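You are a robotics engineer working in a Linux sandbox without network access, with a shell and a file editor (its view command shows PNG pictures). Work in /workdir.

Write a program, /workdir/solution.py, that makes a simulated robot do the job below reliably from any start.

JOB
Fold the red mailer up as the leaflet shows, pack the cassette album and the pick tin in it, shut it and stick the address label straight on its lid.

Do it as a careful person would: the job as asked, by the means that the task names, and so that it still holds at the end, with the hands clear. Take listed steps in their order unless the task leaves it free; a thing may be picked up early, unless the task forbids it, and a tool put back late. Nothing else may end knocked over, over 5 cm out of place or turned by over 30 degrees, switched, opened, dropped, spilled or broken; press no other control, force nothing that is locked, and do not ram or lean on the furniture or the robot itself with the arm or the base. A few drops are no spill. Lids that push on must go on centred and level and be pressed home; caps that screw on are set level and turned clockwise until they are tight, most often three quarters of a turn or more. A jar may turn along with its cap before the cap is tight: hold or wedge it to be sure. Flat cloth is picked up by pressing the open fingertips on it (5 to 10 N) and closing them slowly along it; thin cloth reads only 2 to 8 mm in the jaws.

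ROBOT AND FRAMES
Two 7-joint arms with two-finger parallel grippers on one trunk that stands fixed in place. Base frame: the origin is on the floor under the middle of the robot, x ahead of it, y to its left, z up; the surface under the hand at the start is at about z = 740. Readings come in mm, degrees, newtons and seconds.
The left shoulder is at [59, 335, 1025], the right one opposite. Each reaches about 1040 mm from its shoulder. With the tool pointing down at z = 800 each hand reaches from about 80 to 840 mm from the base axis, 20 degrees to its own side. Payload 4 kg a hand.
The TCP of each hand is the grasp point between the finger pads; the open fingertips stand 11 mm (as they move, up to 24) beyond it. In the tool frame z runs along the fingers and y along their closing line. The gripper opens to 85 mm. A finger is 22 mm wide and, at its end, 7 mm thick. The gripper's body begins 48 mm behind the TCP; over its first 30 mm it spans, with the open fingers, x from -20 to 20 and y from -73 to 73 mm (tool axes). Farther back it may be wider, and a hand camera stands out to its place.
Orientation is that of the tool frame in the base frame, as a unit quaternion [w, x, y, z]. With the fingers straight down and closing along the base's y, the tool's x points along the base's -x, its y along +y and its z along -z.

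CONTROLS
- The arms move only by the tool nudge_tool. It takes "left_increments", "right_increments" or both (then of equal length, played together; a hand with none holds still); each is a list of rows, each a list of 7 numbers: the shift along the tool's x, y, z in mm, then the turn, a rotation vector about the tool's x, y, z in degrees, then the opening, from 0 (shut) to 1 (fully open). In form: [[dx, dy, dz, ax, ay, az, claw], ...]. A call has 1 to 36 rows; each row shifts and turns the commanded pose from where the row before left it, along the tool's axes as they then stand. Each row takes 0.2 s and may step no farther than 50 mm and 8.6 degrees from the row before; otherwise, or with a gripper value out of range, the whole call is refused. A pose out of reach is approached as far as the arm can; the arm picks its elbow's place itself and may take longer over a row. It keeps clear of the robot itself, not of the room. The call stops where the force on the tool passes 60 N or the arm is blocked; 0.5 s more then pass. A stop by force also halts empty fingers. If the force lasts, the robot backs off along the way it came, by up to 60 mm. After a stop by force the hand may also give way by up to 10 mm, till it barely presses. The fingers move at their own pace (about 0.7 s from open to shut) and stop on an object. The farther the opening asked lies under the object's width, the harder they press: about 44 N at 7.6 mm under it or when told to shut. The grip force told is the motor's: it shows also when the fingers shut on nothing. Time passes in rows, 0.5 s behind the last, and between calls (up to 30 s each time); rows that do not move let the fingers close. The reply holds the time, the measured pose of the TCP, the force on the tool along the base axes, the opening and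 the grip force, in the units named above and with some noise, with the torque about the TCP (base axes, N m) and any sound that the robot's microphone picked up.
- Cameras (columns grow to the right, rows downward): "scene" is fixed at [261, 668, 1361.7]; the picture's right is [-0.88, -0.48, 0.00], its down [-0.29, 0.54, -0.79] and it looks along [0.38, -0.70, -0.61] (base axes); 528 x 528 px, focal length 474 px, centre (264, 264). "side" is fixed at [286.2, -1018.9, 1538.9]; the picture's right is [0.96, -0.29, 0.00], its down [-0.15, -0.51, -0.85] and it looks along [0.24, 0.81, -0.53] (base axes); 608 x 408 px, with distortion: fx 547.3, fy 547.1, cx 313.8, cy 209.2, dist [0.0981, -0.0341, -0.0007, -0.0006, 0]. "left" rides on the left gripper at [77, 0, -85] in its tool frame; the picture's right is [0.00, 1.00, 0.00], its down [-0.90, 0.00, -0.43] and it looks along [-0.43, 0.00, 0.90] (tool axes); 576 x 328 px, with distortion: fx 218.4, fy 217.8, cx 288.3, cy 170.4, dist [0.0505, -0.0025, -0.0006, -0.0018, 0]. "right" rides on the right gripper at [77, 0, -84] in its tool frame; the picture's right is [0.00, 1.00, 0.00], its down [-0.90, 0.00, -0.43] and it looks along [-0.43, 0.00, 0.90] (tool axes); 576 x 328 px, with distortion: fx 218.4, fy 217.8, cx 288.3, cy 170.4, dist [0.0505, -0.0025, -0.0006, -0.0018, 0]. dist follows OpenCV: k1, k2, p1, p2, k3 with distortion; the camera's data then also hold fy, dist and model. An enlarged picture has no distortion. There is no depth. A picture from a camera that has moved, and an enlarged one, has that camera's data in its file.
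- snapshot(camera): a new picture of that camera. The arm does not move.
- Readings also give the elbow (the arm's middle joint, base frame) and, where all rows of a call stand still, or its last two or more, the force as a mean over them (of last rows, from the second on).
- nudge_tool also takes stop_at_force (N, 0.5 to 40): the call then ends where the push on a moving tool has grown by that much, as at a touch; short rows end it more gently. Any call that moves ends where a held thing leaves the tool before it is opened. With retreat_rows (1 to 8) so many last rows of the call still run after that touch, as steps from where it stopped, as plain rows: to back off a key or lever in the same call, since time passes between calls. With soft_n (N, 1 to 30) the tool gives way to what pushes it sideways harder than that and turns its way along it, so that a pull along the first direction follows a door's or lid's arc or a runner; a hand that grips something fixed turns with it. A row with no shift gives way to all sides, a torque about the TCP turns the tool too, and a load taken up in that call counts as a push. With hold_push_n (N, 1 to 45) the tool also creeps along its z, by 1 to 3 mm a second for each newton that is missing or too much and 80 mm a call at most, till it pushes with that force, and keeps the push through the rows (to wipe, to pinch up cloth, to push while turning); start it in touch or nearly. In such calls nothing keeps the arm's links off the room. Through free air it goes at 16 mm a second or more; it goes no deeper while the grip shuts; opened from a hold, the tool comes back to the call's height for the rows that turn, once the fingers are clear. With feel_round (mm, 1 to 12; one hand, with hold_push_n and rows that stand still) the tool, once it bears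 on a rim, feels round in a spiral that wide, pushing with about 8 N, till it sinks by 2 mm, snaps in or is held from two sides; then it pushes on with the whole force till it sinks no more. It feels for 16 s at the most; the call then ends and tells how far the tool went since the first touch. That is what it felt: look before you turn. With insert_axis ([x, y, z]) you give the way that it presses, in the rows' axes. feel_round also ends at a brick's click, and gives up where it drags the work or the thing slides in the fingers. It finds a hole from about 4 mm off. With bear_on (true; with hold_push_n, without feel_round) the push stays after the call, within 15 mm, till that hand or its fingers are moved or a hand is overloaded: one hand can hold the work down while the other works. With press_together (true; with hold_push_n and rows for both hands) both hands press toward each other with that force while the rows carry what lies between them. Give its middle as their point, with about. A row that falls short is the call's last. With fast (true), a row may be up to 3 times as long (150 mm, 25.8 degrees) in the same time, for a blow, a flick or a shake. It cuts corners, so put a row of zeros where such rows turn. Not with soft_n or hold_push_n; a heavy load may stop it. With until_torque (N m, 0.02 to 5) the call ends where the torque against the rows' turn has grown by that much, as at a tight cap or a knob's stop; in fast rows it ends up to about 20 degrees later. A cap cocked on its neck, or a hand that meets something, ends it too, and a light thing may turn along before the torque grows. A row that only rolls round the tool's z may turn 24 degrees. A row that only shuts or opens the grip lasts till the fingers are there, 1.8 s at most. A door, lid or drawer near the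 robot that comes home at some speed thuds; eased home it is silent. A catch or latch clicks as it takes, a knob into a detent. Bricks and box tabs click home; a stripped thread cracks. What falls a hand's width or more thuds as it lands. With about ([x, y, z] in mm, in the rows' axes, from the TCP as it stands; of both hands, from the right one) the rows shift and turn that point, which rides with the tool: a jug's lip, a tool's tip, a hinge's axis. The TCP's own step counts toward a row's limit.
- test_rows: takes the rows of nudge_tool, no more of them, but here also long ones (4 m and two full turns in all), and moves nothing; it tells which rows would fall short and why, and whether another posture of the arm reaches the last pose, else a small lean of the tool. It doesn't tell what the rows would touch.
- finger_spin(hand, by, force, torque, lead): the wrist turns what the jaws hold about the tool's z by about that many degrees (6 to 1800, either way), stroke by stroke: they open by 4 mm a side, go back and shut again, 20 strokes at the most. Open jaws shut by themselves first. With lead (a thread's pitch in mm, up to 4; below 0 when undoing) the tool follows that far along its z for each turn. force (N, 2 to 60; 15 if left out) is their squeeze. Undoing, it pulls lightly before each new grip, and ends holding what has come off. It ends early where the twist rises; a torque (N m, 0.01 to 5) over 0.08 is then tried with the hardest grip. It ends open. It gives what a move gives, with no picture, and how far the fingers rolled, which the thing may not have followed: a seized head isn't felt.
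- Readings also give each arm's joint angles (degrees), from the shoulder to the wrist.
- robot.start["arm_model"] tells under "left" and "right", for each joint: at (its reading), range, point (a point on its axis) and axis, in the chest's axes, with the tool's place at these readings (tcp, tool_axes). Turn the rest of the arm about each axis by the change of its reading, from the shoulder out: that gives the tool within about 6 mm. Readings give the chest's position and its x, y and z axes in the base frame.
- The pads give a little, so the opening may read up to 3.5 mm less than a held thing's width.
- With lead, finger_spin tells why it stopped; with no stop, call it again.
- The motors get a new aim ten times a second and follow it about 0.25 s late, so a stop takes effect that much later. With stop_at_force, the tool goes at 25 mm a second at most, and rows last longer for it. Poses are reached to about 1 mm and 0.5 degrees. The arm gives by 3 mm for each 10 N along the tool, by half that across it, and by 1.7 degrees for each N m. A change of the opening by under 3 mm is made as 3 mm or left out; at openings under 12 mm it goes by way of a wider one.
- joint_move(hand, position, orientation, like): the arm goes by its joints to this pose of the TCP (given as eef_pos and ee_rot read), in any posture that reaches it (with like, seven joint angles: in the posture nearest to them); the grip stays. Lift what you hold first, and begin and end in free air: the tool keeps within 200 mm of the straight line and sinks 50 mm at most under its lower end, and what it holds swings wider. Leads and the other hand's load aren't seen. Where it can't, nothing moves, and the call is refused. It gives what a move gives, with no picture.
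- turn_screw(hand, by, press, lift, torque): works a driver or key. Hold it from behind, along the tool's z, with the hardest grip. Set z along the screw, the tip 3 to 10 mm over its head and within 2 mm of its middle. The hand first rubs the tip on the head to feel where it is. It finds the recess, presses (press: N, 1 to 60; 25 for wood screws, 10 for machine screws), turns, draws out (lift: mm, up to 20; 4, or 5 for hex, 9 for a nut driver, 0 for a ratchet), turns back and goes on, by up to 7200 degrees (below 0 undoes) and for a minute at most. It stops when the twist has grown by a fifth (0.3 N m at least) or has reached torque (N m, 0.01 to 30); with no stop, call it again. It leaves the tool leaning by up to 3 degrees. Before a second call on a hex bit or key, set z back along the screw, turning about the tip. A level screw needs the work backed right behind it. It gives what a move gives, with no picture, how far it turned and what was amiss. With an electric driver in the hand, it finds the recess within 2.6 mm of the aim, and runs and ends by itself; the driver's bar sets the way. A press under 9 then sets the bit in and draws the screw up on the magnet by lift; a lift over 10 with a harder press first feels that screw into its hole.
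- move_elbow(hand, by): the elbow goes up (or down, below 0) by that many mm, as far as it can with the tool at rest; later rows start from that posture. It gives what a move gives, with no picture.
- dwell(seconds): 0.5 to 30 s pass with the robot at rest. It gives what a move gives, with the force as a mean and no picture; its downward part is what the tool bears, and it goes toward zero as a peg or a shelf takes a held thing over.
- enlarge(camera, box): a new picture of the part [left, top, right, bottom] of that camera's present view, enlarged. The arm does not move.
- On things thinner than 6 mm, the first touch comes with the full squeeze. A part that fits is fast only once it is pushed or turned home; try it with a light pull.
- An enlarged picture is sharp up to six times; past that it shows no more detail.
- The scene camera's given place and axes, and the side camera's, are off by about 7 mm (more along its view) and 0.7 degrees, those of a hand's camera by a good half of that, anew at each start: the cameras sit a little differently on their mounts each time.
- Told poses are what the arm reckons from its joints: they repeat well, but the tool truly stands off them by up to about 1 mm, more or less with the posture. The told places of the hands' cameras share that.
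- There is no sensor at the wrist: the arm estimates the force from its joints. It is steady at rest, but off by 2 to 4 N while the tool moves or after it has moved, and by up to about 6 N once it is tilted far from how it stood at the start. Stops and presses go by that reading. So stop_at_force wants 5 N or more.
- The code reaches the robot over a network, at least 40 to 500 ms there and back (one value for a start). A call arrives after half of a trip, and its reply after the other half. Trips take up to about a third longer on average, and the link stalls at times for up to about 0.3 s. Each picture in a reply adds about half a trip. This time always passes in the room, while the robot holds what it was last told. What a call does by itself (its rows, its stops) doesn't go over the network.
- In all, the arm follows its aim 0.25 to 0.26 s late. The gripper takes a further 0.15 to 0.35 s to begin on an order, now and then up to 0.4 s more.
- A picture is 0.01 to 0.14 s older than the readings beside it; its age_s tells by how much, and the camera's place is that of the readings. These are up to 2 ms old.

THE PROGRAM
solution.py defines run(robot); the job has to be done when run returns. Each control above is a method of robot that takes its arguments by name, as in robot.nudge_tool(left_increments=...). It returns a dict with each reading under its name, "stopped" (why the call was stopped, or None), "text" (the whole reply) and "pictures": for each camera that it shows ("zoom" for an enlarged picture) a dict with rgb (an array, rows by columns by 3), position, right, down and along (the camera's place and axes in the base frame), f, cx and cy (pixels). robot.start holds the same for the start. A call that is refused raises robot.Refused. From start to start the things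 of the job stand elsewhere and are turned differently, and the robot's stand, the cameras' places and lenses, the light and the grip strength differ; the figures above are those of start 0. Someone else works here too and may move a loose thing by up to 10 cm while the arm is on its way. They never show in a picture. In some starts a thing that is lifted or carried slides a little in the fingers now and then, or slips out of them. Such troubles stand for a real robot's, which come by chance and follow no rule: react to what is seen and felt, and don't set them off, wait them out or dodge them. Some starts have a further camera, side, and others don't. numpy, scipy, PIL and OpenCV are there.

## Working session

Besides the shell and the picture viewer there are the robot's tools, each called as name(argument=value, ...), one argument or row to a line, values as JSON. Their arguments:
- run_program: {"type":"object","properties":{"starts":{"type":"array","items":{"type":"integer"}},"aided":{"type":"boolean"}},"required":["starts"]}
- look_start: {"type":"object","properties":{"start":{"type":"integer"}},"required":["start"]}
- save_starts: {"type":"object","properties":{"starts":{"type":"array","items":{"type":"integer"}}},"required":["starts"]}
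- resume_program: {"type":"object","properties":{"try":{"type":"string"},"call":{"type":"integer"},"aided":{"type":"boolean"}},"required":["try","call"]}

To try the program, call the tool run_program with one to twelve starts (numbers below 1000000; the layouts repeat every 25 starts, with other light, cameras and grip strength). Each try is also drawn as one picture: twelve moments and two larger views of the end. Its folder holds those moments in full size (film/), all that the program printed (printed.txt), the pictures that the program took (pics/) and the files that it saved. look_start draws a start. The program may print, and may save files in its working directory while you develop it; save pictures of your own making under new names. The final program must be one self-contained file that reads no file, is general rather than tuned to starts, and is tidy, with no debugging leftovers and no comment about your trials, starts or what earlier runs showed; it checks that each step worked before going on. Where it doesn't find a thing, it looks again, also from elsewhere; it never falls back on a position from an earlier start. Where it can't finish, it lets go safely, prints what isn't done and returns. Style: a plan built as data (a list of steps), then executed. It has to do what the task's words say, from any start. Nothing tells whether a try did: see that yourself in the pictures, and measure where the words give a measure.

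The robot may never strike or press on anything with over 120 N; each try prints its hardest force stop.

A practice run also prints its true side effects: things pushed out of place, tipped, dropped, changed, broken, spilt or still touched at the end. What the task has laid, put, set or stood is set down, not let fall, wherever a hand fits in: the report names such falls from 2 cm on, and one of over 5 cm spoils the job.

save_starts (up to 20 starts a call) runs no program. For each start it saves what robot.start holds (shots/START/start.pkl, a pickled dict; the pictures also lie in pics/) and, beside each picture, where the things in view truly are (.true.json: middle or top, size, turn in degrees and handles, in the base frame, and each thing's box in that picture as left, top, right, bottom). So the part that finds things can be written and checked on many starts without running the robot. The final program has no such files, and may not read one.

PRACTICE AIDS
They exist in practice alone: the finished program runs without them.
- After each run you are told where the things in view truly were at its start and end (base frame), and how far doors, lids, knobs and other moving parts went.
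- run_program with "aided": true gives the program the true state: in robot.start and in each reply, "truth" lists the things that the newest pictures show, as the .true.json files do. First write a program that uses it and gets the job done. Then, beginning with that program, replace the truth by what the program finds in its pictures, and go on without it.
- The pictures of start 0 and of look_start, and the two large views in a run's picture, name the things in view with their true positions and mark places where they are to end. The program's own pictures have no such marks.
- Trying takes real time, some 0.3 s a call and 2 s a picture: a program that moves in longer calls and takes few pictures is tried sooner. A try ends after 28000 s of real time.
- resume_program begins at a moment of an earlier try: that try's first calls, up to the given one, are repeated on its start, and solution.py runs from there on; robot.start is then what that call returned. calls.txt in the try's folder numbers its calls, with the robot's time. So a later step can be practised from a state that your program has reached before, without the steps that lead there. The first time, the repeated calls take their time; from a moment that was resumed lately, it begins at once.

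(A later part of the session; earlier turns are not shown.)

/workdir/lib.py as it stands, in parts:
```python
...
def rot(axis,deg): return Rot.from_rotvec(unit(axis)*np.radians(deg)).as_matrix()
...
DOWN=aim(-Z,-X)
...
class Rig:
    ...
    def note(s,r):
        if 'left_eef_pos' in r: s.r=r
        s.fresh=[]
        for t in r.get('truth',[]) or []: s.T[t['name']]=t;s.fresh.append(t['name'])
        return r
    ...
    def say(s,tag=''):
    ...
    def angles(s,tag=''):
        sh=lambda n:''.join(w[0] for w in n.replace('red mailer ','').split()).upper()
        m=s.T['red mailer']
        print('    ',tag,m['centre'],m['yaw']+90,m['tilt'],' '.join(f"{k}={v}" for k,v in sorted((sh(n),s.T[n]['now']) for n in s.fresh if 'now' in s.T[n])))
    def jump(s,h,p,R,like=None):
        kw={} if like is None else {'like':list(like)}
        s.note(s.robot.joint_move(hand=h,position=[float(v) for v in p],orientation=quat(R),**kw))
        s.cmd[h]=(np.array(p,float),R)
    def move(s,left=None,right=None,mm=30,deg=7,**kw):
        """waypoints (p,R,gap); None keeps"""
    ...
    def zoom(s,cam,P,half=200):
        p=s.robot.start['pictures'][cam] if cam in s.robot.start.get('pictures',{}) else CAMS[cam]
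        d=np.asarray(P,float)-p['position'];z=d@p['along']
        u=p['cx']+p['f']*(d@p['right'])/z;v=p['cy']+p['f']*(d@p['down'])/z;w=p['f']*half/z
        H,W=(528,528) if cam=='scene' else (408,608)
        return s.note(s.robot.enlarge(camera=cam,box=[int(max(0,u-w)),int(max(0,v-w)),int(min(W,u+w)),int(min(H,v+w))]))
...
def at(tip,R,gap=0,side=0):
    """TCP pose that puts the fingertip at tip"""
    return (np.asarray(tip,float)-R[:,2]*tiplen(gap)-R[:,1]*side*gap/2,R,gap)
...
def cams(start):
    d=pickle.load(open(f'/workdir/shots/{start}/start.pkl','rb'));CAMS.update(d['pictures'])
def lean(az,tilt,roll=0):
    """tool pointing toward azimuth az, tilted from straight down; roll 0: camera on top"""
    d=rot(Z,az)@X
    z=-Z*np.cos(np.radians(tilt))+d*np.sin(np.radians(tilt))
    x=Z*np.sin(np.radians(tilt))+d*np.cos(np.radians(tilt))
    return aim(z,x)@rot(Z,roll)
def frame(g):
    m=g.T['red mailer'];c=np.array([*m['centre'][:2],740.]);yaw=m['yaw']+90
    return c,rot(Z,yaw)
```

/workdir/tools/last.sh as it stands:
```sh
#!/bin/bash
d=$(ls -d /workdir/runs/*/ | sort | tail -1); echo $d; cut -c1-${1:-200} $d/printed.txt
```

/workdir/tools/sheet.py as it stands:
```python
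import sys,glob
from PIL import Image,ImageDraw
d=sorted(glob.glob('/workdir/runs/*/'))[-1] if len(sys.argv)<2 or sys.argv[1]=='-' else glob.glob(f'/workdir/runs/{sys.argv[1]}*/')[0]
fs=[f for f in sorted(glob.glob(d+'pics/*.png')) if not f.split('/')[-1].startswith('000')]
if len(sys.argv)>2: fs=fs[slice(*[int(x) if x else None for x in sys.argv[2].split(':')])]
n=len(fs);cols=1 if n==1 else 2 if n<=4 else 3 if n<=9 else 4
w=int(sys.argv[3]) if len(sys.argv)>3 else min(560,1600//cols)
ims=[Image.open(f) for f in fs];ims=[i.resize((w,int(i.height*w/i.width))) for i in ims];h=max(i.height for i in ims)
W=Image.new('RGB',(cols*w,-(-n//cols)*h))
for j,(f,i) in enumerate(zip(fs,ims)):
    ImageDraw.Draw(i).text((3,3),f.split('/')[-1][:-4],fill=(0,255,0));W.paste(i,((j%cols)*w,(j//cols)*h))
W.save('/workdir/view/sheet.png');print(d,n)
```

run_program(
  starts=[9],
  aided=true,
)

```text
start 9: the program ran to its end; ended at 26 s after 20 calls; force stops 0; side effects: order box is still touched; picture: runs/015_start9/film.png
truly, at the start (base frame, mm): red mailer middle [621.0, 7.0, 741.0], turned -89.0 degrees; cassette album middle [808.0, 332.0, 774.0], turned -58.0 degrees; red mailer inside top [625.0, 7.0, 743.0], turned -89.0 degrees; pick tin middle [569.0, 314.0, 750.0], turned -96.0 degrees; address label middle [719.0, -250.0, 816.0], turned -104.0 degrees; red mailer left front ear middle [541.0, 114.0, 741.0], turned to -0.0 degrees (shut 90.0, open 0.0); red mailer left inner wall middle [617.0, 178.0, 741.0], turned to 0.0 degrees (shut 90.0, open 0.0); red mailer right front ear middle [546.0, -103.0, 741.0], turned to -0.0 degrees (shut 90.0, open 0.0); red mailer left wall top middle [618.0, 150.0, 741.0], turned to 0.0 degrees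 (shut 90.0, open 0.0); red mailer left outer wall middle [619.0, 121.0, 741.0], turned to -0.0 degrees (shut 90.0, open 0.0); red mailer right inner wall middle [626.0, -164.0, 741.0], turned to 0.0 degrees (shut 90.0, open 0.0); red mailer right wall top middle [625.0, -135.0, 741.0], turned to 0.0 degrees (shut 90.0, open 0.0); red mailer front wall middle [542.0, 5.0, 741.0], turned to 0.0 degrees (shut 90.0, open 0.0); red mailer right outer wall middle [624.0, -107.0, 741.0], turned to -0.0 degrees (shut 90.0, open 0.0); red mailer left back ear middle [697.0, 118.0, 741.0], turned to 0.0 degrees (shut 90.0, open 0.0); red mailer right back ear middle [702.0, -99.0, 741.0], turned to 0.0 degrees (shut 90.0, open 0.0)
truly, at the end (base frame, mm): red mailer middle [622.0, 9.0, 741.0], turned -89.0 degrees; cassette album middle [808.0, 332.0, 774.0], turned -58.0 degrees; red mailer inside top [626.0, 9.0, 743.0], turned -89.0 degrees; pick tin middle [569.0, 314.0, 750.0], turned -96.0 degrees; address label middle [719.0, -250.0, 816.0], turned -104.0 degrees; red mailer front wall middle [543.0, 7.0, 742.0], turned to 0.0 degrees (shut 90.0, open 0.0); red mailer back wall middle [702.0, 11.0, 742.0], turned to 0.0 degrees (shut 90.0, open 0.0); red mailer right inner wall middle [627.0, -162.0, 742.0], turned to -0.7 degrees (shut 90.0, open 0.0); red mailer right outer wall middle [625.0, -105.0, 742.0], turned to 0.7 degrees (shut 90.0, open 0.0); red mailer right wall top middle [626.0, -134.0, 742.0], turned to -0.7 degrees (shut 90.0, open 0.0); red mailer right front ear middle [547.0, -101.0, 742.0], turned to 0.0 degrees (shut 90.0, open 0.0); red mailer right back ear middle [703.0, -97.0, 742.0], turned to 0.0 degrees (shut 90.0, open 0.0); red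 mailer left outer wall middle [619.0, 123.0, 742.0], turned to 0.0 degrees (shut 90.0, open 0.0); red mailer left front ear middle [541.0, 115.0, 742.0], turned to 0.0 degrees (shut 90.0, open 0.0); red mailer left back ear middle [698.0, 119.0, 742.0], turned to 0.0 degrees (shut 90.0, open 0.0); red mailer left wall top middle [619.0, 152.0, 742.0], turned to -0.0 degrees (shut 90.0, open 0.0)
truly, parts that move: red mailer left front ear turns from 90 (shut) to 0 (open) degrees: -0 at the start, -0 to -0 on the way, 0 at the end; red mailer left inner wall turns from 90 (shut) to 0 (open) degrees: 0 at the start, 0 to 0 on the way, 0 at the end; red mailer right front ear turns from 90 (shut) to 0 (open) degrees: -0 at the start, -0 to -0 on the way, 0 at the end; red mailer left wall top turns from 90 (shut) to 0 (open) degrees: 0 at the start, 0 to 0 on the way, -0 at the end; red mailer left outer wall turns from 90 (shut) to 0 (open) degrees: -0 at the start, -0 to -0 on the way, 0 at the end; red mailer right inner wall turns from 90 (shut) to 0 (open) degrees: 0 at the start, -0.7 to 10.4 on the way, -0.7 at the end; red mailer right wall top turns from 90 (shut) to 0 (open) degrees: 0 at the start, -0.7 to 11.4 on the way, -0.7 at the end; red mailer front wall turns from 90 (shut) to 0 (open) degrees: 0 at the start, 0 to 0 on the way, 0 at the end
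0 RBE=0.0 RFE=0.0 RIW=0.0 ROW=0.0 RWT=-0.0
[15.3] up 3 stop=None
    r [ 625.3 -197.4  769. ] err [ 0.8 -3.6 -0.5] ang 0.3 F [ 0.6 -5.4  0. ] gap 0.0 q [  7  54 -12  75  13  52  69]
      [622.0, 9.0, 741.0] 1.0 0 BW=0.0 FW=0.0 LBE=0.0 LFE=0.0 LOW=0.0 LWT=-0.0 RBE=0.0 RFE=0.0 RIW=0.5 ROW=1.8 RWT=0.7
[16.4] up 6 stop=None
    r [ 625.2 -196.5  775.2] err [ 0.7 -3.1  0.4] ang 0.3 F [ 1.5 -6.6 -0.5] gap 0.0 q [  7  54 -12  75  12  53  69]
      [622.0, 9.0, 741.0] 1.0 0 BW=0.0 FW=0.0 LBE=0.0 LFE=0.0 LOW=0.0 LWT=-0.0 RBE=0.0 RFE=0.0 RIW=2.3 ROW=3.3 RWT=2.7
[17.5] up 10 stop=None
    r [ 624.8 -195.5  782.3] err [ 0.3 -3.1  0.5] ang 0.3 F [ 1.2 -6.4 -1.1] gap 0.0 q [  7  53 -12  75  12  53  69]
      [622.0, 9.0, 741.0] 1.0 0 BW=0.0 FW=0.0 LBE=0.0 LFE=0.0 LOW=0.0 LWT=-0.0 RBE=0.0 RFE=0.0 RIW=4.6 ROW=4.9 RWT=5.1
[18.7] up 15 stop=None
    r [ 625.  -193.5  790.3] err [ 0.6 -3.  -0.1] ang 0.2 F [ 0.6 -5.5 -1.2] gap 0.0 q [  7  52 -12  75  12  54  69]
      [622.0, 9.0, 741.0] 1.0 0 BW=0.0 FW=0.0 LBE=0.0 LFE=0.0 LOW=0.0 LWT=-0.0 RBE=0.0 RFE=0.0 RIW=6.7 ROW=7.1 RWT=7.4
[20.1] up 20 stop=None
    r [ 624.9 -190.4  799.5] err [ 0.5 -2.5  0.7] ang 0.2 F [-2.3 -5.2  0.6] gap 0.0 q [  7  52 -13  74  12  56  69]
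      [622.0, 9.0, 741.0] 1.0 0 BW=0.0 FW=0.0 LBE=0.0 LFE=0.0 LOW=0.0 LWT=-0.0 RBE=0.0 RFE=0.0 RIW=9.1 ROW=10.0 RWT=9.9
[21.3] up 25 stop=None
    r [ 624.7 -187.   807.3] err [ 0.4 -2.5  0.4] ang 0.2 F [-1.3 -3.9  0.3] gap 0.0 q [  8  51 -13  74  12  56  69]
      [622.0, 9.0, 741.0] 1.0 0 BW=0.0 FW=0.0 LBE=0.0 LFE=0.0 LOW=0.0 LWT=-0.0 RBE=0.0 RFE=0.0 RIW=10.4 ROW=13.1 RWT=11.4
[22.5] up 30 stop=None
    r [ 624.3 -180.3  815.3] err [0.  0.1 0.6] ang 0.3 F [-0.8 -0.6  0.1] gap 0.0 q [  8  51 -13  73  12  58  68]
      [622.0, 9.0, 741.0] 1.0 0 BW=0.0 FW=0.0 LBE=0.0 LFE=0.0 LOW=0.0 LWT=-0.0 RBE=0.0 RFE=0.0 RIW=-0.7 ROW=0.7 RWT=-0.7
[23.7] up 35 stop=None
    r [ 624.2 -175.7  822.7] err [0.  0.  0.5] ang 0.3 F [-0.8 -0.5 -1.7] gap 0.0 q [  8  50 -13  72  12  59  68]
      [622.0, 9.0, 741.0] 1.0 0 BW=0.0 FW=0.0 LBE=0.0 LFE=0.0 LOW=0.0 LWT=-0.0 RBE=0.0 RFE=0.0 RIW=-0.7 ROW=0.7 RWT=-0.7
[24.9] up 40 stop=None
    r [ 624.  -170.4  829.3] err [-0.1 -0.1  0.2] ang 0.3 F [-0.4  0.  -1.6] gap 0.0 q [  9  50 -13  72  12  60  68]
      [622.0, 9.0, 741.0] 1.0 0 BW=0.0 FW=0.0 LBE=0.0 LFE=0.0 LOW=0.0 LWT=-0.0 RBE=0.0 RFE=0.0 RIW=-0.7 ROW=0.7 RWT=-0.7
     off [622.0, 9.0, 741.0] 1.0 0 BW=0.0 FW=0.0 LBE=0.0 LFE=0.0 LOW=0.0 LWT=-0.0 RBE=0.0 RFE=0.0 RIW=-0.7 ROW=0.7 RWT=-0.7
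```

```bash
cd /workdir; tools/last.sh; python3 tools/sheet.py
```

```text
/workdir/runs/015_start9/
[5.2] press stop=None
    l [621.1  -5.1 765.8] err [-0.1 -0.4  6. ] ang 0.1 F [-3.2  1.6 12.3] gap 0.0 q [  2  67 -46  69  32  48 137]
    r [ 624.4 -208.3  864.3] err [-0.4 -0.3  0.1] ang 0.2 F [-1.3 -0.1 -0.7] gap 0.0 q [ -5  50 -35  71  28  67 150]
[9.2] near stop=None
    r [ 624.9 -207.5  773.2] err [0.1 0.5 1. ] ang 0.3 F [-0.6 -1.9  0.2] gap 0.0 q [  6  54 -12  76  12  52  70]
[10.6] down stop=None
    r [ 624.7 -207.3  764.7] err [-0.1  0.7  0.5] ang 0.4 F [-1.2 -1.5  0.2] gap 0.0 q [  6  54 -12  76  13  51  70]
[12.0] in -207 stop=None
    r [ 625.  -199.9  764.9] err [0.4 0.1 0.7] ang 0.3 F [-0.8 -0.5  0.9] gap 0.0 q [  6  54 -12  76  12  51  70]
      [622.0, 7.0, 741.0] 1.0 0 BW=0.0 FW=0.0 LBE=0.0 LFE=0.0 LOW=0.0 LWT=-0.0 RBE=0.0 RFE=0.0 RIW=-0.0 ROW=0.0 RWT=-0.0
[12.8] in -205 stop=None
    r [ 624.7 -199.4  764.8] err [ 0.1 -1.4  0.6] ang 0.3 F [-1.1 -2.6  0.8] gap 0.0 q [  6  54 -12  76  12  51  70]
      [622.0, 7.0, 741.0] 1.0 0 BW=0.0 FW=0.0 LBE=0.0 LFE=0.0 LOW=0.0 LWT=-0.0 RBE=0.0 RFE=0.0 RIW=0.0 ROW=0.1 RWT=0.0
[13.6] in -203 stop=None
      [622.0, 7.0, 741.0] 1.0 0 BW=0.0 FW=0.0 LBE=0.0 LFE=0.0 LOW=0.0 LWT=-0.0 RBE=0.0 RFE=0.0 RIW=0.0 ROW=-0.0 RWT=0.0
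[14.4] in -201 stop=None
    l [622.1  -4.3 765.5] err [0.9 0.4 5.7] ang 0.1 F [-1.8  1.9 12. ] gap 0.0 q [  2  67 -46  69  32  48 137]
    r [ 625.1 -197.3  764.5] err [ 0.6 -3.3  0.3] ang 0.3 F [ 0.  -5.8  0.8] gap 0.0 q [  7  55 -12  76  13  51  69]
      [622.0, 9.0, 741.0] 1.0 0 BW=0.0 FW=0.0 LBE=0.0 LFE=0.0 LOW=0.0 LWT=-0.0 RBE=0.0 RFE=0.0 RIW=0.0 ROW=0.0 RWT=-0.0
[15.3] up 3 stop=None
    r [ 625.3 -197.4  769. ] err [ 0.8 -3.6 -0.5] ang 0.3 F [ 0.6 -5.4  0. ] gap 0.0 q [  7  54 -12  75  13  52  69]
      [622.0, 9.0, 741.0] 1.0 0 BW=0.0 FW=0.0 LBE=0.0 LFE=0.0 LOW=0.0 LWT=-0.0 RBE=0.0 RFE=0.0 RIW=0.5 ROW=1.8 RWT=0.7
[16.4] up 6 stop=None
    r [ 625.2 -196.5  775.2] err [ 0.7 -3.1  0.4] ang 0.3 F [ 1.5 -6.6 -0.5] gap 0.0 q [  7  54 -12  75  12  53  69]
      [622.0, 9.0, 741.0] 1.0 0 BW=0.0 FW=0.0 LBE=0.0 LFE=0.0 LOW=0.0 LWT=-0.0 RBE=0.0 RFE=0.0 RIW=2.3 ROW=3.3 RWT=2.7
[17.5] up 10 stop=None
    r [ 624.8 -195.5  782.3] err [ 0.3 -3.1  0.5] ang 0.3 F [ 1.2 -6.4 -1.1] gap 0.0 q [  7  53 -12  75  12  53  69]
      [622.0, 9.0, 741.0] 1.0 0 BW=0.0 FW=0.0 LBE=0.0 LFE=0.0 LOW=0.0 LWT=-0.0 RBE=0.0 RFE=0.0 RIW=4.6 ROW=4.9 RWT=5.1
[18.7] up 15 stop=None
    r [ 625.  -193.5  790.3] err [ 0.6 -3.  -0.1] ang 0.2 F [ 0.6 -5.5 -1.2] gap 0.0 q [  7  52 -12  75  12  54  69]
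      [622.0, 9.0, 741.0] 1.0 0 BW=0.0 FW=0.0 LBE=0.0 LFE=0.0 LOW=0.0 LWT=-0.0 RBE=0.0 RFE=0.0 RIW=6.7 ROW=7.1 RWT=7.4
[20.1] up 20 stop=None
    r [ 624.9 -190.4  799.5] err [ 0.5 -2.5  0.7] ang 0.2 F [-2.3 -5.2  0.6] gap 0.0 q [  7  52 -13  74  12  56  69]
      [622.0, 9.0, 741.0] 1.0 0 BW=0.0 FW=0.0 LBE=0.0 LFE=0.0 LOW=0.0 LWT=-0.0 RBE=0.0 RFE=0.0 RIW=9.1 ROW=10.0 RWT=9.9
[21.3] up 25 stop=None
    r [ 624.7 -187.   807.3] err [ 0.4 -2.5  0.4] ang 0.2 F [-1.3 -3.9  0.3] gap 0.0 q [  8  51 -13  74  12  56  69]
      [622.0, 9.0, 741.0] 1.0 0 BW=0.0 FW=0.0 LBE=0.0 LFE=0.0 LOW=0.0 LWT=-0.0 RBE=0.0 RFE=0.0 RIW=10.4 ROW=13.1 RWT=11.4
[22.5] up 30 stop=None
    r [ 624.3 -180.3  815.3] err [0.  0.1 0.6] ang 0.3 F [-0.8 -0.6  0.1] gap 0.0 q [  8  51 -13  73  12  58  68]
      [622.0, 9.0, 741.0] 1.0 0 BW=0.0 FW=0.0 LBE=0.0 LFE=0.0 LOW=0.0 LWT=-0.0 RBE=0.0 RFE=0.0 RIW=-0.7 ROW=0.7 RWT=-0.7
[23.7] up 35 stop=None
    r [ 624.2 -175.7  822.7] err [0.  0.  0.5] ang 0.3 F [-0.8 -0.5 -1.7] gap 0.0 q [  8  50 -13  72  12  59  68]
      [622.0, 9.0, 741.0] 1.0 0 BW=0.0 FW=0.0 LBE=0.0 LFE=0.0 LOW=0.0 LWT=-0.0 RBE=0.0 RFE=0.0 RIW=-0.7 ROW=0.7 RWT=-0.7
[24.9] up 40 stop=None
    r [ 624.  -170.4  829.3] err [-0.1 -0.1  0.2] ang 0.3 F [-0.4  0.  -1.6] gap 0.0 q [  9  50 -13  72  12  60  68]
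      [622.0, 9.0, 741.0] 1.0 0 BW=0.0 FW=0.0 LBE=0.0 LFE=0.0 LOW=0.0 LWT=-0.0 RBE=0.0 RFE=0.0 RIW=-0.7 ROW=0.7 RWT=-0.7
     off [622.0, 9.0, 741.0] 1.0 0 BW=0.0 FW=0.0 LBE=0.0 LFE=0.0 LOW=0.0 LWT=-0.0 RBE=0.0 RFE=0.0 RIW=-0.7 ROW=0.7 RWT=-0.7
/workdir/runs/015_start9/ 2
```

```bash
cd /workdir; cat > solution.py <<'E'
import sys;sys.path.insert(0,'/workdir')
from lib import *
def run(robot):
    g=Rig(robot);cams(22)
    c,M=frame(g)
    RR=M@lean(-5,52,0)
    g.jump('right',*at(c+M@[-140,-40,100],RR)[:2]);g.say('jump')
    g.move(right=[at(c+M@[-140,-40,-45],RR),at(c+M@[-90,-40,-45],RR)]);g.say('under');g.angles()
    def arc(a,r=38):
        a=np.radians(a);n=np.array([np.sin(a),0,np.cos(a)])
        return at(c+M@(np.array([-54,-40,1.5])+r*np.array([-np.cos(a),0,np.sin(a)])-n*10),RR)
    prev=0
    for top in(0,20,45,70,90,110,130):
        g.move(right=[arc(a) for a in np.arange(-40,top+1,10)]+[arc(top)],mm=15);g.say(f'arc {top}');g.angles()
        if top in(45,110): g.zoom('scene',c+[-40,0,40],130)
        g.move(right=[arc(a) for a in np.arange(top,-41,-10)],mm=15);g.angles('off')
    g.note(robot.dwell(seconds=20));g.angles()
E
```

```text
(no output)
```

resume_program(
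  try="runs/011_start22",
  call=7,
  aided=true,
)

```text
start 22: the program ran to its end; ended at 97 s after 19 calls; force stops 0; side effects: order box is still touched; picture: runs/016_start22/film.png
truly, at the start (base frame, mm): red mailer middle [633.0, 1.0, 741.0], turned -85.0 degrees; cassette album middle [741.0, 218.0, 774.0], turned -69.0 degrees; red mailer inside top [637.0, 2.0, 743.0], turned -85.0 degrees; pick tin middle [746.0, 333.0, 750.0], turned -102.0 degrees; address label middle [728.0, -198.0, 816.0], turned -106.0 degrees; red mailer left inner wall middle [619.0, 172.0, 741.0], turned to 0.0 degrees (shut 90.0, open 0.0); red mailer left front ear middle [546.0, 103.0, 741.0], turned to -0.0 degrees (shut 90.0, open 0.0); red mailer left wall top middle [621.0, 144.0, 741.0], turned to 0.0 degrees (shut 90.0, open 0.0); red mailer left outer wall middle [624.0, 115.0, 741.0], turned to -0.0 degrees (shut 90.0, open 0.0); red mailer left back ear middle [702.0, 116.0, 741.0], turned to 0.0 degrees (shut 90.0, open 0.0); red mailer right front ear middle [565.0, -113.0, 741.0], turned to -0.0 degrees (shut 90.0, open 0.0); red mailer front wall middle [555.0, -5.0, 741.0], turned to 0.0 degrees (shut 90.0, open 0.0); red mailer right wall top middle [646.0, -141.0, 741.0], turned to 0.0 degrees (shut 90.0, open 0.0); red mailer right outer wall middle [643.0, -112.0, 741.0], turned to -0.0 degrees (shut 90.0, open 0.0); red mailer right inner wall middle [648.0, -169.0, 741.0], turned to 0.0 degrees (shut 90.0, open 0.0); red mailer left lid wing middle [783.0, 110.0, 741.0], turned to 0.0 degrees (shut 90.0, open 0.0)
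truly, at the end (base frame, mm): red mailer middle [521.0, -2.0, 741.0], turned -80.0 degrees; cassette album middle [741.0, 218.0, 774.0], turned -69.0 degrees; red mailer inside top [525.0, -1.0, 743.0], turned -80.0 degrees; pick tin middle [746.0, 333.0, 750.0], turned -102.0 degrees; address label middle [728.0, -198.0, 816.0], turned -106.0 degrees; red mailer front wall middle [444.0, -15.0, 749.0], turned to 17.6 degrees (shut 90.0, open 0.0); red mailer left outer wall middle [501.0, 111.0, 742.0], turned to 0.9 degrees (shut 90.0, open 0.0); red mailer left back ear middle [579.0, 118.0, 742.0], turned to 0.1 degrees (shut 90.0, open 0.0); red mailer back wall middle [599.0, 12.0, 742.0], turned to 0.1 degrees (shut 90.0, open 0.0); red mailer left wall top middle [496.0, 139.0, 742.0], turned to -0.0 degrees (shut 90.0, open 0.0); red mailer right front ear middle [464.0, -122.0, 749.0], turned to 0.1 degrees (shut 90.0, open 0.0); red mailer left inner wall middle [491.0, 167.0, 743.0], turned to -0.0 degrees (shut 90.0, open 0.0); red mailer left front ear middle [426.0, 92.0, 749.0], turned to 0.0 degrees (shut 90.0, open 0.0); red mailer left lid wing middle [661.0, 120.0, 742.0], turned to 0.1 degrees (shut 90.0, open 0.0); red mailer lid middle [676.0, 25.0, 742.0], turned to 0.1 degrees (shut 90.0, open 0.0); red mailer right outer wall middle [540.0, -114.0, 742.0], turned to 0.1 degrees (shut 90.0, open 0.0)
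truly, parts that move: red mailer left inner wall turns from 90 (shut) to 0 (open) degrees: 0 at the start, 0 to 0 on the way, -0 at the end; red mailer left front ear turns from 90 (shut) to 0 (open) degrees: -0 at the start, -0 to -0 on the way, 0 at the end; red mailer left wall top turns from 90 (shut) to 0 (open) degrees: 0 at the start, 0 to 0 on the way, -0 at the end; red mailer left outer wall turns from 90 (shut) to 0 (open) degrees: -0 at the start, -0 to 2 on the way, 0.9 at the end; red mailer left back ear turns from 90 (shut) to 0 (open) degrees: 0 at the start, 0 to 0.1 on the way, 0.1 at the end; red mailer right front ear turns from 90 (shut) to 0 (open) degrees: -0 at the start, -0 to 0.1 on the way, 0.1 at the end; red mailer front wall turns from 90 (shut) to 0 (open) degrees: 0 at the start, 0 to 41.8 on the way, 17.6 at the end; red mailer right wall top turns from 90 (shut) to 0 (open) degrees: 0 at the start, 0 to 0 on the way, 0 at the end
 RFE=0.1 ROW=0.1
[41.6] arc 45 stop=None
    l [544.1  66.8 767.7] err [ 3.3 -1.   3.9] ang 0.7 F [ 1.6  1.4 15.4] gap 0.0 q [-22  68 -57  98  37  27 140]
    r [401.2 -40.7 775.8] err [-1.2 -0.7 -0.4] ang 0.3 F [-2.9 -5.1 -3.6] gap 0.0 q [ 82  53  14 131 -71 -42  -8]
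      [515.0, 0.0, 750.0] 5.0 9 BW=9.1 FW=13.2 L=0.0 LBE=0.1 LFE=0.0 LIW=-0.0 LLW=0.1 LOW=1.8 LWT=-0.0 RFE=0.1 ROW=0.1
     off [515.0, -1.0, 741.0] 5.0 0 BW=0.1 FW=1.4 L=0.0 LBE=0.1 LFE=0.0 LIW=-0.0 LLW=0.1 LOW=1.0 LWT=-0.0 RFE=0.1 ROW=0.1
[48.1] arc 70 stop=None
    l [545.2  66.9 768.5] err [ 4.4 -0.9  4.7] ang 0.8 F [ 3.8  0.6 16.2] gap 0.0 q [-22  68 -57  98  37  27 140]
    r [411.7 -40.8 788.2] err [-2.3 -1.2 -0.5] ang 0.2 F [-5.1 -4.4 -3.2] gap 0.0 q [ 81  51  15 131 -71 -41  -5]
      [518.0, -1.0, 751.0] 6.0 10 BW=10.1 FW=26.7 L=0.0 LBE=0.1 LFE=0.0 LIW=-0.0 LLW=0.1 LOW=2.0 LWT=-0.0 RFE=0.1 ROW=0.1
     off [516.0, -1.0, 741.0] 6.0 0 BW=0.2 FW=10.3 L=0.0 LBE=0.1 LFE=0.0 LIW=-0.0 LLW=0.1 LOW=1.0 LWT=-0.0 RFE=0.1 ROW=0.1
[55.1] arc 90 stop=None
    l [546.8  66.8 767.8] err [ 6. -1.  4.] ang 1.0 F [ 6.  -1.2 13.8] gap 0.0 q [-22  68 -57  98  37  27 140]
    r [424.5 -42.  793.7] err [-1.9 -2.8 -0.7] ang 0.4 F [-7.2 -4.8 -3.1] gap 0.0 q [ 80  50  16 130 -70 -40  -4]
      [524.0, -2.0, 750.0] 10.0 9 BW=8.7 FW=41.8 L=0.1 LBE=0.1 LFE=0.0 LIW=-0.0 LLW=0.1 LOW=1.9 LWT=-0.0 RFE=0.1 ROW=0.1
     off [519.0, -1.0, 741.0] 9.0 0 BW=0.3 FW=18.5 L=0.1 LBE=0.1 LFE=0.0 LIW=-0.0 LLW=0.1 LOW=0.9 LWT=-0.0 RFE=0.1 ROW=0.1
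[63.0] arc 110 stop=None
    l [543.9  67.8 764.1] err [3.1 0.  0.3] ang 0.6 F [ 3.9  0.9 10.1] gap 0.0 q [-22  68 -57  98  38  27 140]
    r [440.  -38.8 795.8] err [ 0.  -0.1  0.3] ang 0.1 F [-0.8 -2.5 -0.4] gap 0.0 q [ 78  50  17 129 -68 -39  -3]
      [521.0, -2.0, 741.0] 10.0 0 BW=0.1 FW=17.6 L=0.1 LBE=0.1 LFE=0.0 LIW=-0.0 LLW=0.1 LOW=0.9 LWT=-0.0 RFE=0.1 ROW=0.1
     off [521.0, -2.0, 741.0] 10.0 0 BW=0.1 FW=17.6 L=0.1 LBE=0.1 LFE=0.0 LIW=-0.0 LLW=0.1 LOW=0.9 LWT=-0.0 RFE=0.1 ROW=0.1
[72.1] arc 130 stop=None
    r [453.5 -38.8 792.2] err [ 0.4 -0.5  0.2] ang 0.2 F [-1.9 -2.5  0.8] gap 0.0 q [ 76  51  17 127 -66 -39  -3]
      [521.0, -2.0, 741.0] 10.0 0 BW=0.1 FW=17.6 L=0.1 LBE=0.1 LFE=0.0 LIW=-0.0 LLW=0.1 LOW=0.9 LWT=-0.0 RFE=0.1 ROW=0.1
     off [521.0, -2.0, 741.0] 10.0 0 BW=0.1 FW=17.6 L=0.1 LBE=0.1 LFE=0.0 LIW=-0.0 LLW=0.1 LOW=0.9 LWT=-0.0 RFE=0.1 ROW=0.1
      [521.0, -2.0, 741.0] 10.0 0 BW=0.1 FW=17.6 L=0.1 LBE=0.1 LFE=0.0 LIW=-0.0 LLW=0.1 LOW=0.9 LWT=-0.0 RFE=0.1 ROW=0.1
```

```bash
cd /workdir; tools/last.sh; python3 tools/sheet.py
```

```text
/workdir/runs/016_start22/
[27.9] jump stop=None
    l [540.9  67.7 763.8] err [ 0.1 -0.1  0. ] ang 0.0 F [-2.8  3.2 11. ] gap 0.0 q [-22  68 -57  98  37  27 140]
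    r [349.8 -41.5 854.9] err [-0.6  0.4 -0. ] ang 0.2 F [-1.2 -1.7  0.1] gap 85.3 q [ 88  38  10 134 -91 -45  11]
[30.1] under stop=None
    r [400.5 -39.8 709.7] err [ 0.1  0.3 -0.2] ang 0.2 F [-1.  -3.6  0.4] gap 0.0 q [ 81  64  11 127 -66 -46 -18]
      [508.0, 2.0, 741.0] 2.0 0 BW=0.0 FW=0.1 L=-0.0 LBE=0.1 LFE=0.0 LIW=-0.0 LLW=0.0 LOW=0.1 LWT=-0.0 RFE=0.1 ROW=0.1
[32.4] arc 0 stop=None
    l [542.4  67.5 764.7] err [ 1.6 -0.3  0.9] ang 0.3 F [-1.8  3.1 11.5] gap 0.0 q [-22  68 -57  98  37  27 140]
    r [398.5 -40.2 746. ] err [ 0.1 -0.  -0.4] ang 0.1 F [-1.3 -2.9 -0.7] gap 0.0 q [ 82  58  12 130 -69 -44 -14]
      [510.0, 2.0, 744.0] 2.0 3 BW=2.5 FW=5.9 L=0.0 LBE=0.1 LFE=0.0 LIW=-0.0 LLW=0.0 LOW=0.4 LWT=-0.0 RFE=0.1 ROW=0.1
     off [512.0, 1.0, 741.0] 3.0 0 BW=0.0 FW=0.5 L=0.0 LBE=0.1 LFE=0.0 LIW=-0.0 LLW=0.0 LOW=0.4 LWT=-0.0 RFE=0.1 ROW=0.1
[36.6] arc 20 stop=None
    l [543.1  67.2 765.7] err [ 2.3 -0.6  1.9] ang 0.3 F [-0.6  2.1 12.6] gap 0.0 q [-22  68 -57  98  37  27 140]
    r [396.7 -40.6 758.9] err [-0.6 -0.4 -1.1] ang 0.1 F [-1.  -1.7 -0.3] gap 0.0 q [ 82  56  13 130 -70 -44 -11]
      [512.0, 1.0, 746.0] 3.0 5 BW=4.9 FW=8.5 L=0.0 LBE=0.1 LFE=0.0 LIW=-0.0 LLW=0.0 LOW=1.0 LWT=-0.0 RFE=0.1 ROW=0.1
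     off [514.0, 0.0, 741.0] 4.0 0 BW=0.2 FW=1.4 L=0.0 LBE=0.1 LFE=0.0 LIW=-0.0 LLW=0.0 LOW=0.9 LWT=-0.0 RFE=0.1 ROW=0.1
[41.6] arc 45 stop=None
    l [544.1  66.8 767.7] err [ 3.3 -1.   3.9] ang 0.7 F [ 1.6  1.4 15.4] gap 0.0 q [-22  68 -57  98  37  27 140]
    r [401.2 -40.7 775.8] err [-1.2 -0.7 -0.4] ang 0.3 F [-2.9 -5.1 -3.6] gap 0.0 q [ 82  53  14 131 -71 -42  -8]
      [515.0, 0.0, 750.0] 5.0 9 BW=9.1 FW=13.2 L=0.0 LBE=0.1 LFE=0.0 LIW=-0.0 LLW=0.1 LOW=1.8 LWT=-0.0 RFE=0.1 ROW=0.1
     off [515.0, -1.0, 741.0] 5.0 0 BW=0.1 FW=1.4 L=0.0 LBE=0.1 LFE=0.0 LIW=-0.0 LLW=0.1 LOW=1.0 LWT=-0.0 RFE=0.1 ROW=0.1
[48.1] arc 70 stop=None
    l [545.2  66.9 768.5] err [ 4.4 -0.9  4.7] ang 0.8 F [ 3.8  0.6 16.2] gap 0.0 q [-22  68 -57  98  37  27 140]
    r [411.7 -40.8 788.2] err [-2.3 -1.2 -0.5] ang 0.2 F [-5.1 -4.4 -3.2] gap 0.0 q [ 81  51  15 131 -71 -41  -5]
      [518.0, -1.0, 751.0] 6.0 10 BW=10.1 FW=26.7 L=0.0 LBE=0.1 LFE=0.0 LIW=-0.0 LLW=0.1 LOW=2.0 LWT=-0.0 RFE=0.1 ROW=0.1
     off [516.0, -1.0, 741.0] 6.0 0 BW=0.2 FW=10.3 L=0.0 LBE=0.1 LFE=0.0 LIW=-0.0 LLW=0.1 LOW=1.0 LWT=-0.0 RFE=0.1 ROW=0.1
[55.1] arc 90 stop=None
    l [546.8  66.8 767.8] err [ 6. -1.  4.] ang 1.0 F [ 6.  -1.2 13.8] gap 0.0 q [-22  68 -57  98  37  27 140]
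    r [424.5 -42.  793.7] err [-1.9 -2.8 -0.7] ang 0.4 F [-7.2 -4.8 -3.1] gap 0.0 q [ 80  50  16 130 -70 -40  -4]
      [524.0, -2.0, 750.0] 10.0 9 BW=8.7 FW=41.8 L=0.1 LBE=0.1 LFE=0.0 LIW=-0.0 LLW=0.1 LOW=1.9 LWT=-0.0 RFE=0.1 ROW=0.1
     off [519.0, -1.0, 741.0] 9.0 0 BW=0.3 FW=18.5 L=0.1 LBE=0.1 LFE=0.0 LIW=-0.0 LLW=0.1 LOW=0.9 LWT=-0.0 RFE=0.1 ROW=0.1
[63.0] arc 110 stop=None
    l [543.9  67.8 764.1] err [3.1 0.  0.3] ang 0.6 F [ 3.9  0.9 10.1] gap 0.0 q [-22  68 -57  98  38  27 140]
    r [440.  -38.8 795.8] err [ 0.  -0.1  0.3] ang 0.1 F [-0.8 -2.5 -0.4] gap 0.0 q [ 78  50  17 129 -68 -39  -3]
      [521.0, -2.0, 741.0] 10.0 0 BW=0.1 FW=17.6 L=0.1 LBE=0.1 LFE=0.0 LIW=-0.0 LLW=0.1 LOW=0.9 LWT=-0.0 RFE=0.1 ROW=0.1
     off [521.0, -2.0, 741.0] 10.0 0 BW=0.1 FW=17.6 L=0.1 LBE=0.1 LFE=0.0 LIW=-0.0 LLW=0.1 LOW=0.9 LWT=-0.0 RFE=0.1 ROW=0.1
[72.1] arc 130 stop=None
    r [453.5 -38.8 792.2] err [ 0.4 -0.5  0.2] ang 0.2 F [-1.9 -2.5  0.8] gap 0.0 q [ 76  51  17 127 -66 -39  -3]
      [521.0, -2.0, 741.0] 10.0 0 BW=0.1 FW=17.6 L=0.1 LBE=0.1 LFE=0.0 LIW=-0.0 LLW=0.1 LOW=0.9 LWT=-0.0 RFE=0.1 ROW=0.1
     off [521.0, -2.0, 741.0] 10.0 0 BW=0.1 FW=17.6 L=0.1 LBE=0.1 LFE=0.0 LIW=-0.0 LLW=0.1 LOW=0.9 LWT=-0.0 RFE=0.1 ROW=0.1
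      [521.0, -2.0, 741.0] 10.0 0 BW=0.1 FW=17.6 L=0.1 LBE=0.1 LFE=0.0 LIW=-0.0 LLW=0.1 LOW=0.9 LWT=-0.0 RFE=0.1 ROW=0.1
/workdir/runs/016_start22/ 2
```

```bash
cd /workdir; cat > solution.py <<'E'
import sys;sys.path.insert(0,'/workdir')
from lib import *
def run(robot):
    g=Rig(robot);cams(22)
    c,M=frame(g)
    RL=M@rot(X,-35)@DOWN
    g.move(left=[at(c+M@[35,50,15],RL),at(c+M@[12,30,15],RL)])
    g.move(left=[at(c+M@[12,30,-5],RL)],mm=3);g.say('press');g.angles()
    RR=M@lean(-5,52,0)
    g.jump('right',*at(c+M@[-140,-60,100],RR)[:2]);g.say('jump')
    g.move(right=[at(c+M@[-140,-60,-45],RR),at(c+M@[-90,-60,-45],RR)]);g.say('under');g.angles()
    def arc(a,r=34):
        a=np.radians(a);n=np.array([np.sin(a),0,np.cos(a)])
        return at(c+M@(np.array([-54,-60,1.5])+r*np.array([-np.cos(a),0,np.sin(a)])-n*8),RR)
    for top in(20,45,70,90,110,130,150,170):
        g.move(right=[arc(a) for a in np.arange(-20,top+1,10)]+[arc(top)],mm=15);g.say(f'arc {top}');g.angles()
        if top in(45,110,170): g.zoom('scene',c+[-40,0,40],130)
        g.move(right=[arc(a) for a in np.arange(top,-21,-10)],mm=15);g.say('off');g.angles('off')
    g.note(robot.dwell(seconds=20));g.angles()
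E
```

```text
(no output)
```

resume_program(
  try="runs/011_start22",
  call=7,
  aided=true,
)

```text
start 22: the program ran to its end; ended at 111 s after 24 calls; force stops 0; side effects: order box is still touched; picture: runs/017_start22/film.png
truly, at the start (base frame, mm): red mailer middle [633.0, 1.0, 741.0], turned -85.0 degrees; cassette album middle [741.0, 218.0, 774.0], turned -69.0 degrees; red mailer inside top [637.0, 2.0, 743.0], turned -85.0 degrees; pick tin middle [746.0, 333.0, 750.0], turned -102.0 degrees; address label middle [728.0, -198.0, 816.0], turned -106.0 degrees; red mailer left inner wall middle [619.0, 172.0, 741.0], turned to 0.0 degrees (shut 90.0, open 0.0); red mailer left front ear middle [546.0, 103.0, 741.0], turned to -0.0 degrees (shut 90.0, open 0.0); red mailer left wall top middle [621.0, 144.0, 741.0], turned to 0.0 degrees (shut 90.0, open 0.0); red mailer left outer wall middle [624.0, 115.0, 741.0], turned to -0.0 degrees (shut 90.0, open 0.0); red mailer left back ear middle [702.0, 116.0, 741.0], turned to 0.0 degrees (shut 90.0, open 0.0); red mailer right front ear middle [565.0, -113.0, 741.0], turned to -0.0 degrees (shut 90.0, open 0.0); red mailer front wall middle [555.0, -5.0, 741.0], turned to 0.0 degrees (shut 90.0, open 0.0); red mailer right wall top middle [646.0, -141.0, 741.0], turned to 0.0 degrees (shut 90.0, open 0.0); red mailer right outer wall middle [643.0, -112.0, 741.0], turned to -0.0 degrees (shut 90.0, open 0.0); red mailer right inner wall middle [648.0, -169.0, 741.0], turned to 0.0 degrees (shut 90.0, open 0.0); red mailer left lid wing middle [783.0, 110.0, 741.0], turned to 0.0 degrees (shut 90.0, open 0.0)
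truly, at the end (base frame, mm): red mailer middle [514.0, -1.0, 741.0], turned -86.0 degrees; cassette album middle [741.0, 218.0, 774.0], turned -69.0 degrees; red mailer inside top [518.0, 0.0, 743.0], turned -86.0 degrees; pick tin middle [746.0, 333.0, 750.0], turned -102.0 degrees; address label middle [728.0, -198.0, 816.0], turned -106.0 degrees; red mailer left outer wall middle [505.0, 113.0, 742.0], turned to 0.0 degrees (shut 90.0, open 0.0); red mailer front wall middle [453.0, -5.0, 766.0], turned to 75.2 degrees (shut 90.0, open 0.0); red mailer right front ear middle [462.0, -113.0, 765.0], turned to -0.6 degrees (shut 90.0, open 0.0); red mailer back wall middle [593.0, 5.0, 742.0], turned to 0.0 degrees (shut 90.0, open 0.0); red mailer left back ear middle [583.0, 113.0, 742.0], turned to 0.1 degrees (shut 90.0, open 0.0); red mailer left front ear middle [445.0, 103.0, 765.0], turned to -0.6 degrees (shut 90.0, open 0.0); red mailer left wall top middle [503.0, 142.0, 742.0], turned to -0.0 degrees (shut 90.0, open 0.0); red mailer right outer wall middle [522.0, -114.0, 742.0], turned to 0.0 degrees (shut 90.0, open 0.0); red mailer left inner wall middle [500.0, 170.0, 742.0], turned to -0.0 degrees (shut 90.0, open 0.0); red mailer right wall top middle [524.0, -143.0, 742.0], turned to -0.0 degrees (shut 90.0, open 0.0); red mailer lid middle [671.0, 11.0, 742.0], turned to -0.0 degrees (shut 90.0, open 0.0)
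truly, parts that move: red mailer left inner wall turns from 90 (shut) to 0 (open) degrees: 0 at the start, 0 to 0 on the way, -0 at the end; red mailer left front ear turns from 90 (shut) to 0 (open) degrees: -0 at the start, -10.4 to -0 on the way, -0.6 at the end; red mailer left wall top turns from 90 (shut) to 0 (open) degrees: 0 at the start, 0 to 0 on the way, -0 at the end; red mailer left outer wall turns from 90 (shut) to 0 (open) degrees: -0 at the start, -0 to 0.1 on the way, 0 at the end; red mailer left back ear turns from 90 (shut) to 0 (open) degrees: 0 at the start, 0 to 0.1 on the way, 0.1 at the end; red mailer right front ear turns from 90 (shut) to 0 (open) degrees: -0 at the start, -10.4 to 0.1 on the way, -0.6 at the end; red mailer front wall turns from 90 (shut) to 0 (open) degrees: 0 at the start, 0 to 140 on the way, 75.2 at the end; red mailer right wall top turns from 90 (shut) to 0 (open) degrees: 0 at the start, 0 to 0 on the way, -0 at the end
p 0.0 q [ 81  61  15 132 -61 -44 -22]
     off [513.0, -1.0, 741.0] 4.0 0 BW=0.0 FW=37.8 L=-0.0 LBE=0.1 LFE=0.0 LIW=-0.0 LOW=0.0 LWT=-0.0 RFE=0.1 ROW=0.1 RWT=-0.0
[58.7] arc 110 stop=None
    r [439.7 -58.9 791.6] err [-1.5 -0.2  0.5] ang 0.1 F [-5.4 -2.5 -1.7] gap 0.0 q [ 79  51  20 132 -61 -38 -11]
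      [513.0, -1.0, 741.0] 4.0 0 BW=0.0 FW=93.4 LBE=0.1 LFE=0.0 LIW=-0.0 LOW=0.0 LWT=-0.0 RFE=0.1 RIW=-0.0 ROW=0.1 RWT=-0.0
[62.8] off stop=None
    r [407.3 -60.4 736.7] err [-0.6 -0.5 -0.6] ang 0.2 F [-0.1 -2.3  0.8] gap 0.0 q [ 81  61  15 132 -61 -44 -22]
     off [513.0, -1.0, 741.0] 4.0 0 BW=0.0 FW=48.0 L=-0.0 LBE=0.1 LFE=0.0 LIW=-0.0 LOW=0.0 LWT=-0.0 RFE=0.1 ROW=0.1 RWT=-0.0
[67.0] arc 130 stop=None
    r [450.9 -57.5 789.5] err [-1.9  0.8  1.9] ang 0.3 F [-5.  -1.2  2.3] gap 0.0 q [ 78  52  20 131 -59 -38 -12]
      [513.0, -1.0, 741.0] 4.0 0 BW=0.0 FW=108.3 LBE=0.1 LFE=0.0 LIW=-0.0 LOW=0.0 LWT=-0.0 RFE=0.1 RIW=-0.0 ROW=0.1 RWT=-0.0
[71.0] off stop=None
    r [407.3 -60.7 736.7] err [-0.6 -0.8 -0.6] ang 0.2 F [-1.3 -2.8  1.4] gap 0.0 q [ 82  61  15 132 -61 -44 -22]
     off [513.0, -1.0, 741.0] 4.0 0 BW=0.0 FW=55.3 L=-0.0 LBE=0.1 LFE=0.0 LIW=-0.0 LOW=0.0 LWT=-0.0 RFE=0.1 ROW=0.1 RWT=-0.0
[75.7] arc 150 stop=None
    r [462.5 -57.6 783.1] err [0.  0.4 2.8] ang 0.5 F [-3.6 -2.8  3.9] gap 0.0 q [ 76  53  20 130 -57 -39 -12]
      [513.0, -1.0, 741.0] 4.0 0 BW=0.0 FW=126.4 LBE=0.1 LFE=0.0 LIW=-0.0 LOW=0.0 LWT=-0.0 RFE=0.1 RIW=-0.0 ROW=0.1 RWT=-0.0
[80.1] off stop=None
    r [407.4 -60.7 736.7] err [-0.5 -0.8 -0.6] ang 0.1 F [-0.5 -1.6  0.7] gap 0.0 q [ 82  61  15 132 -61 -44 -22]
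     off [513.0, -1.0, 741.0] 4.0 0 BW=0.0 FW=65.1 L=-0.0 LBE=0.1 LFE=0.0 LIW=-0.0 LOW=0.0 LWT=-0.0 RFE=0.1 ROW=0.1 RWT=-0.0
[85.1] arc 170 stop=None
    r [466.1 -57.9 778.4] err [-3.  -0.2  8.2] ang 0.5 F [-10.8  -3.   20.3] gap 0.0 q [ 75  54  20 129 -56 -39 -13]
      [513.0, -1.0, 741.0] 4.0 0 BW=0.0 FW=139.2 LBE=0.1 LFE=-8.1 LIW=-0.0 LOW=0.0 LWT=-0.0 RFE=-8.1 RIW=-0.0 ROW=0.0 RWT=-0.0
[90.4] off stop=None
    l [521.9  43.8 763.2] err [ 3.4 -2.5  8.4] ang 0.9 F [ 0.1  1.8 24.4] gap 0.0 q [-19  66 -54 102  38  22 135]
    r [407.7 -59.7 736.6] err [-0.2  0.2 -0.7] ang 0.2 F [-1.4 -1.9  1.5] gap 0.0 q [ 82  61  15 132 -61 -44 -22]
     off [514.0, -1.0, 741.0] 4.0 0 BW=0.0 FW=75.2 L=-0.0 LBE=0.1 LFE=-0.6 LIW=-0.0 LOW=0.0 LWT=-0.0 RFE=-0.6 ROW=0.0 RWT=-0.0
      [514.0, -1.0, 741.0] 4.0 0 BW=0.0 FW=75.2 L=-0.0 LBE=0.1 LFE=-0.6 LIW=-0.0 LOW=0.0 LWT=-0.0 RFE=-0.6 ROW=0.0 RWT=-0.0
```

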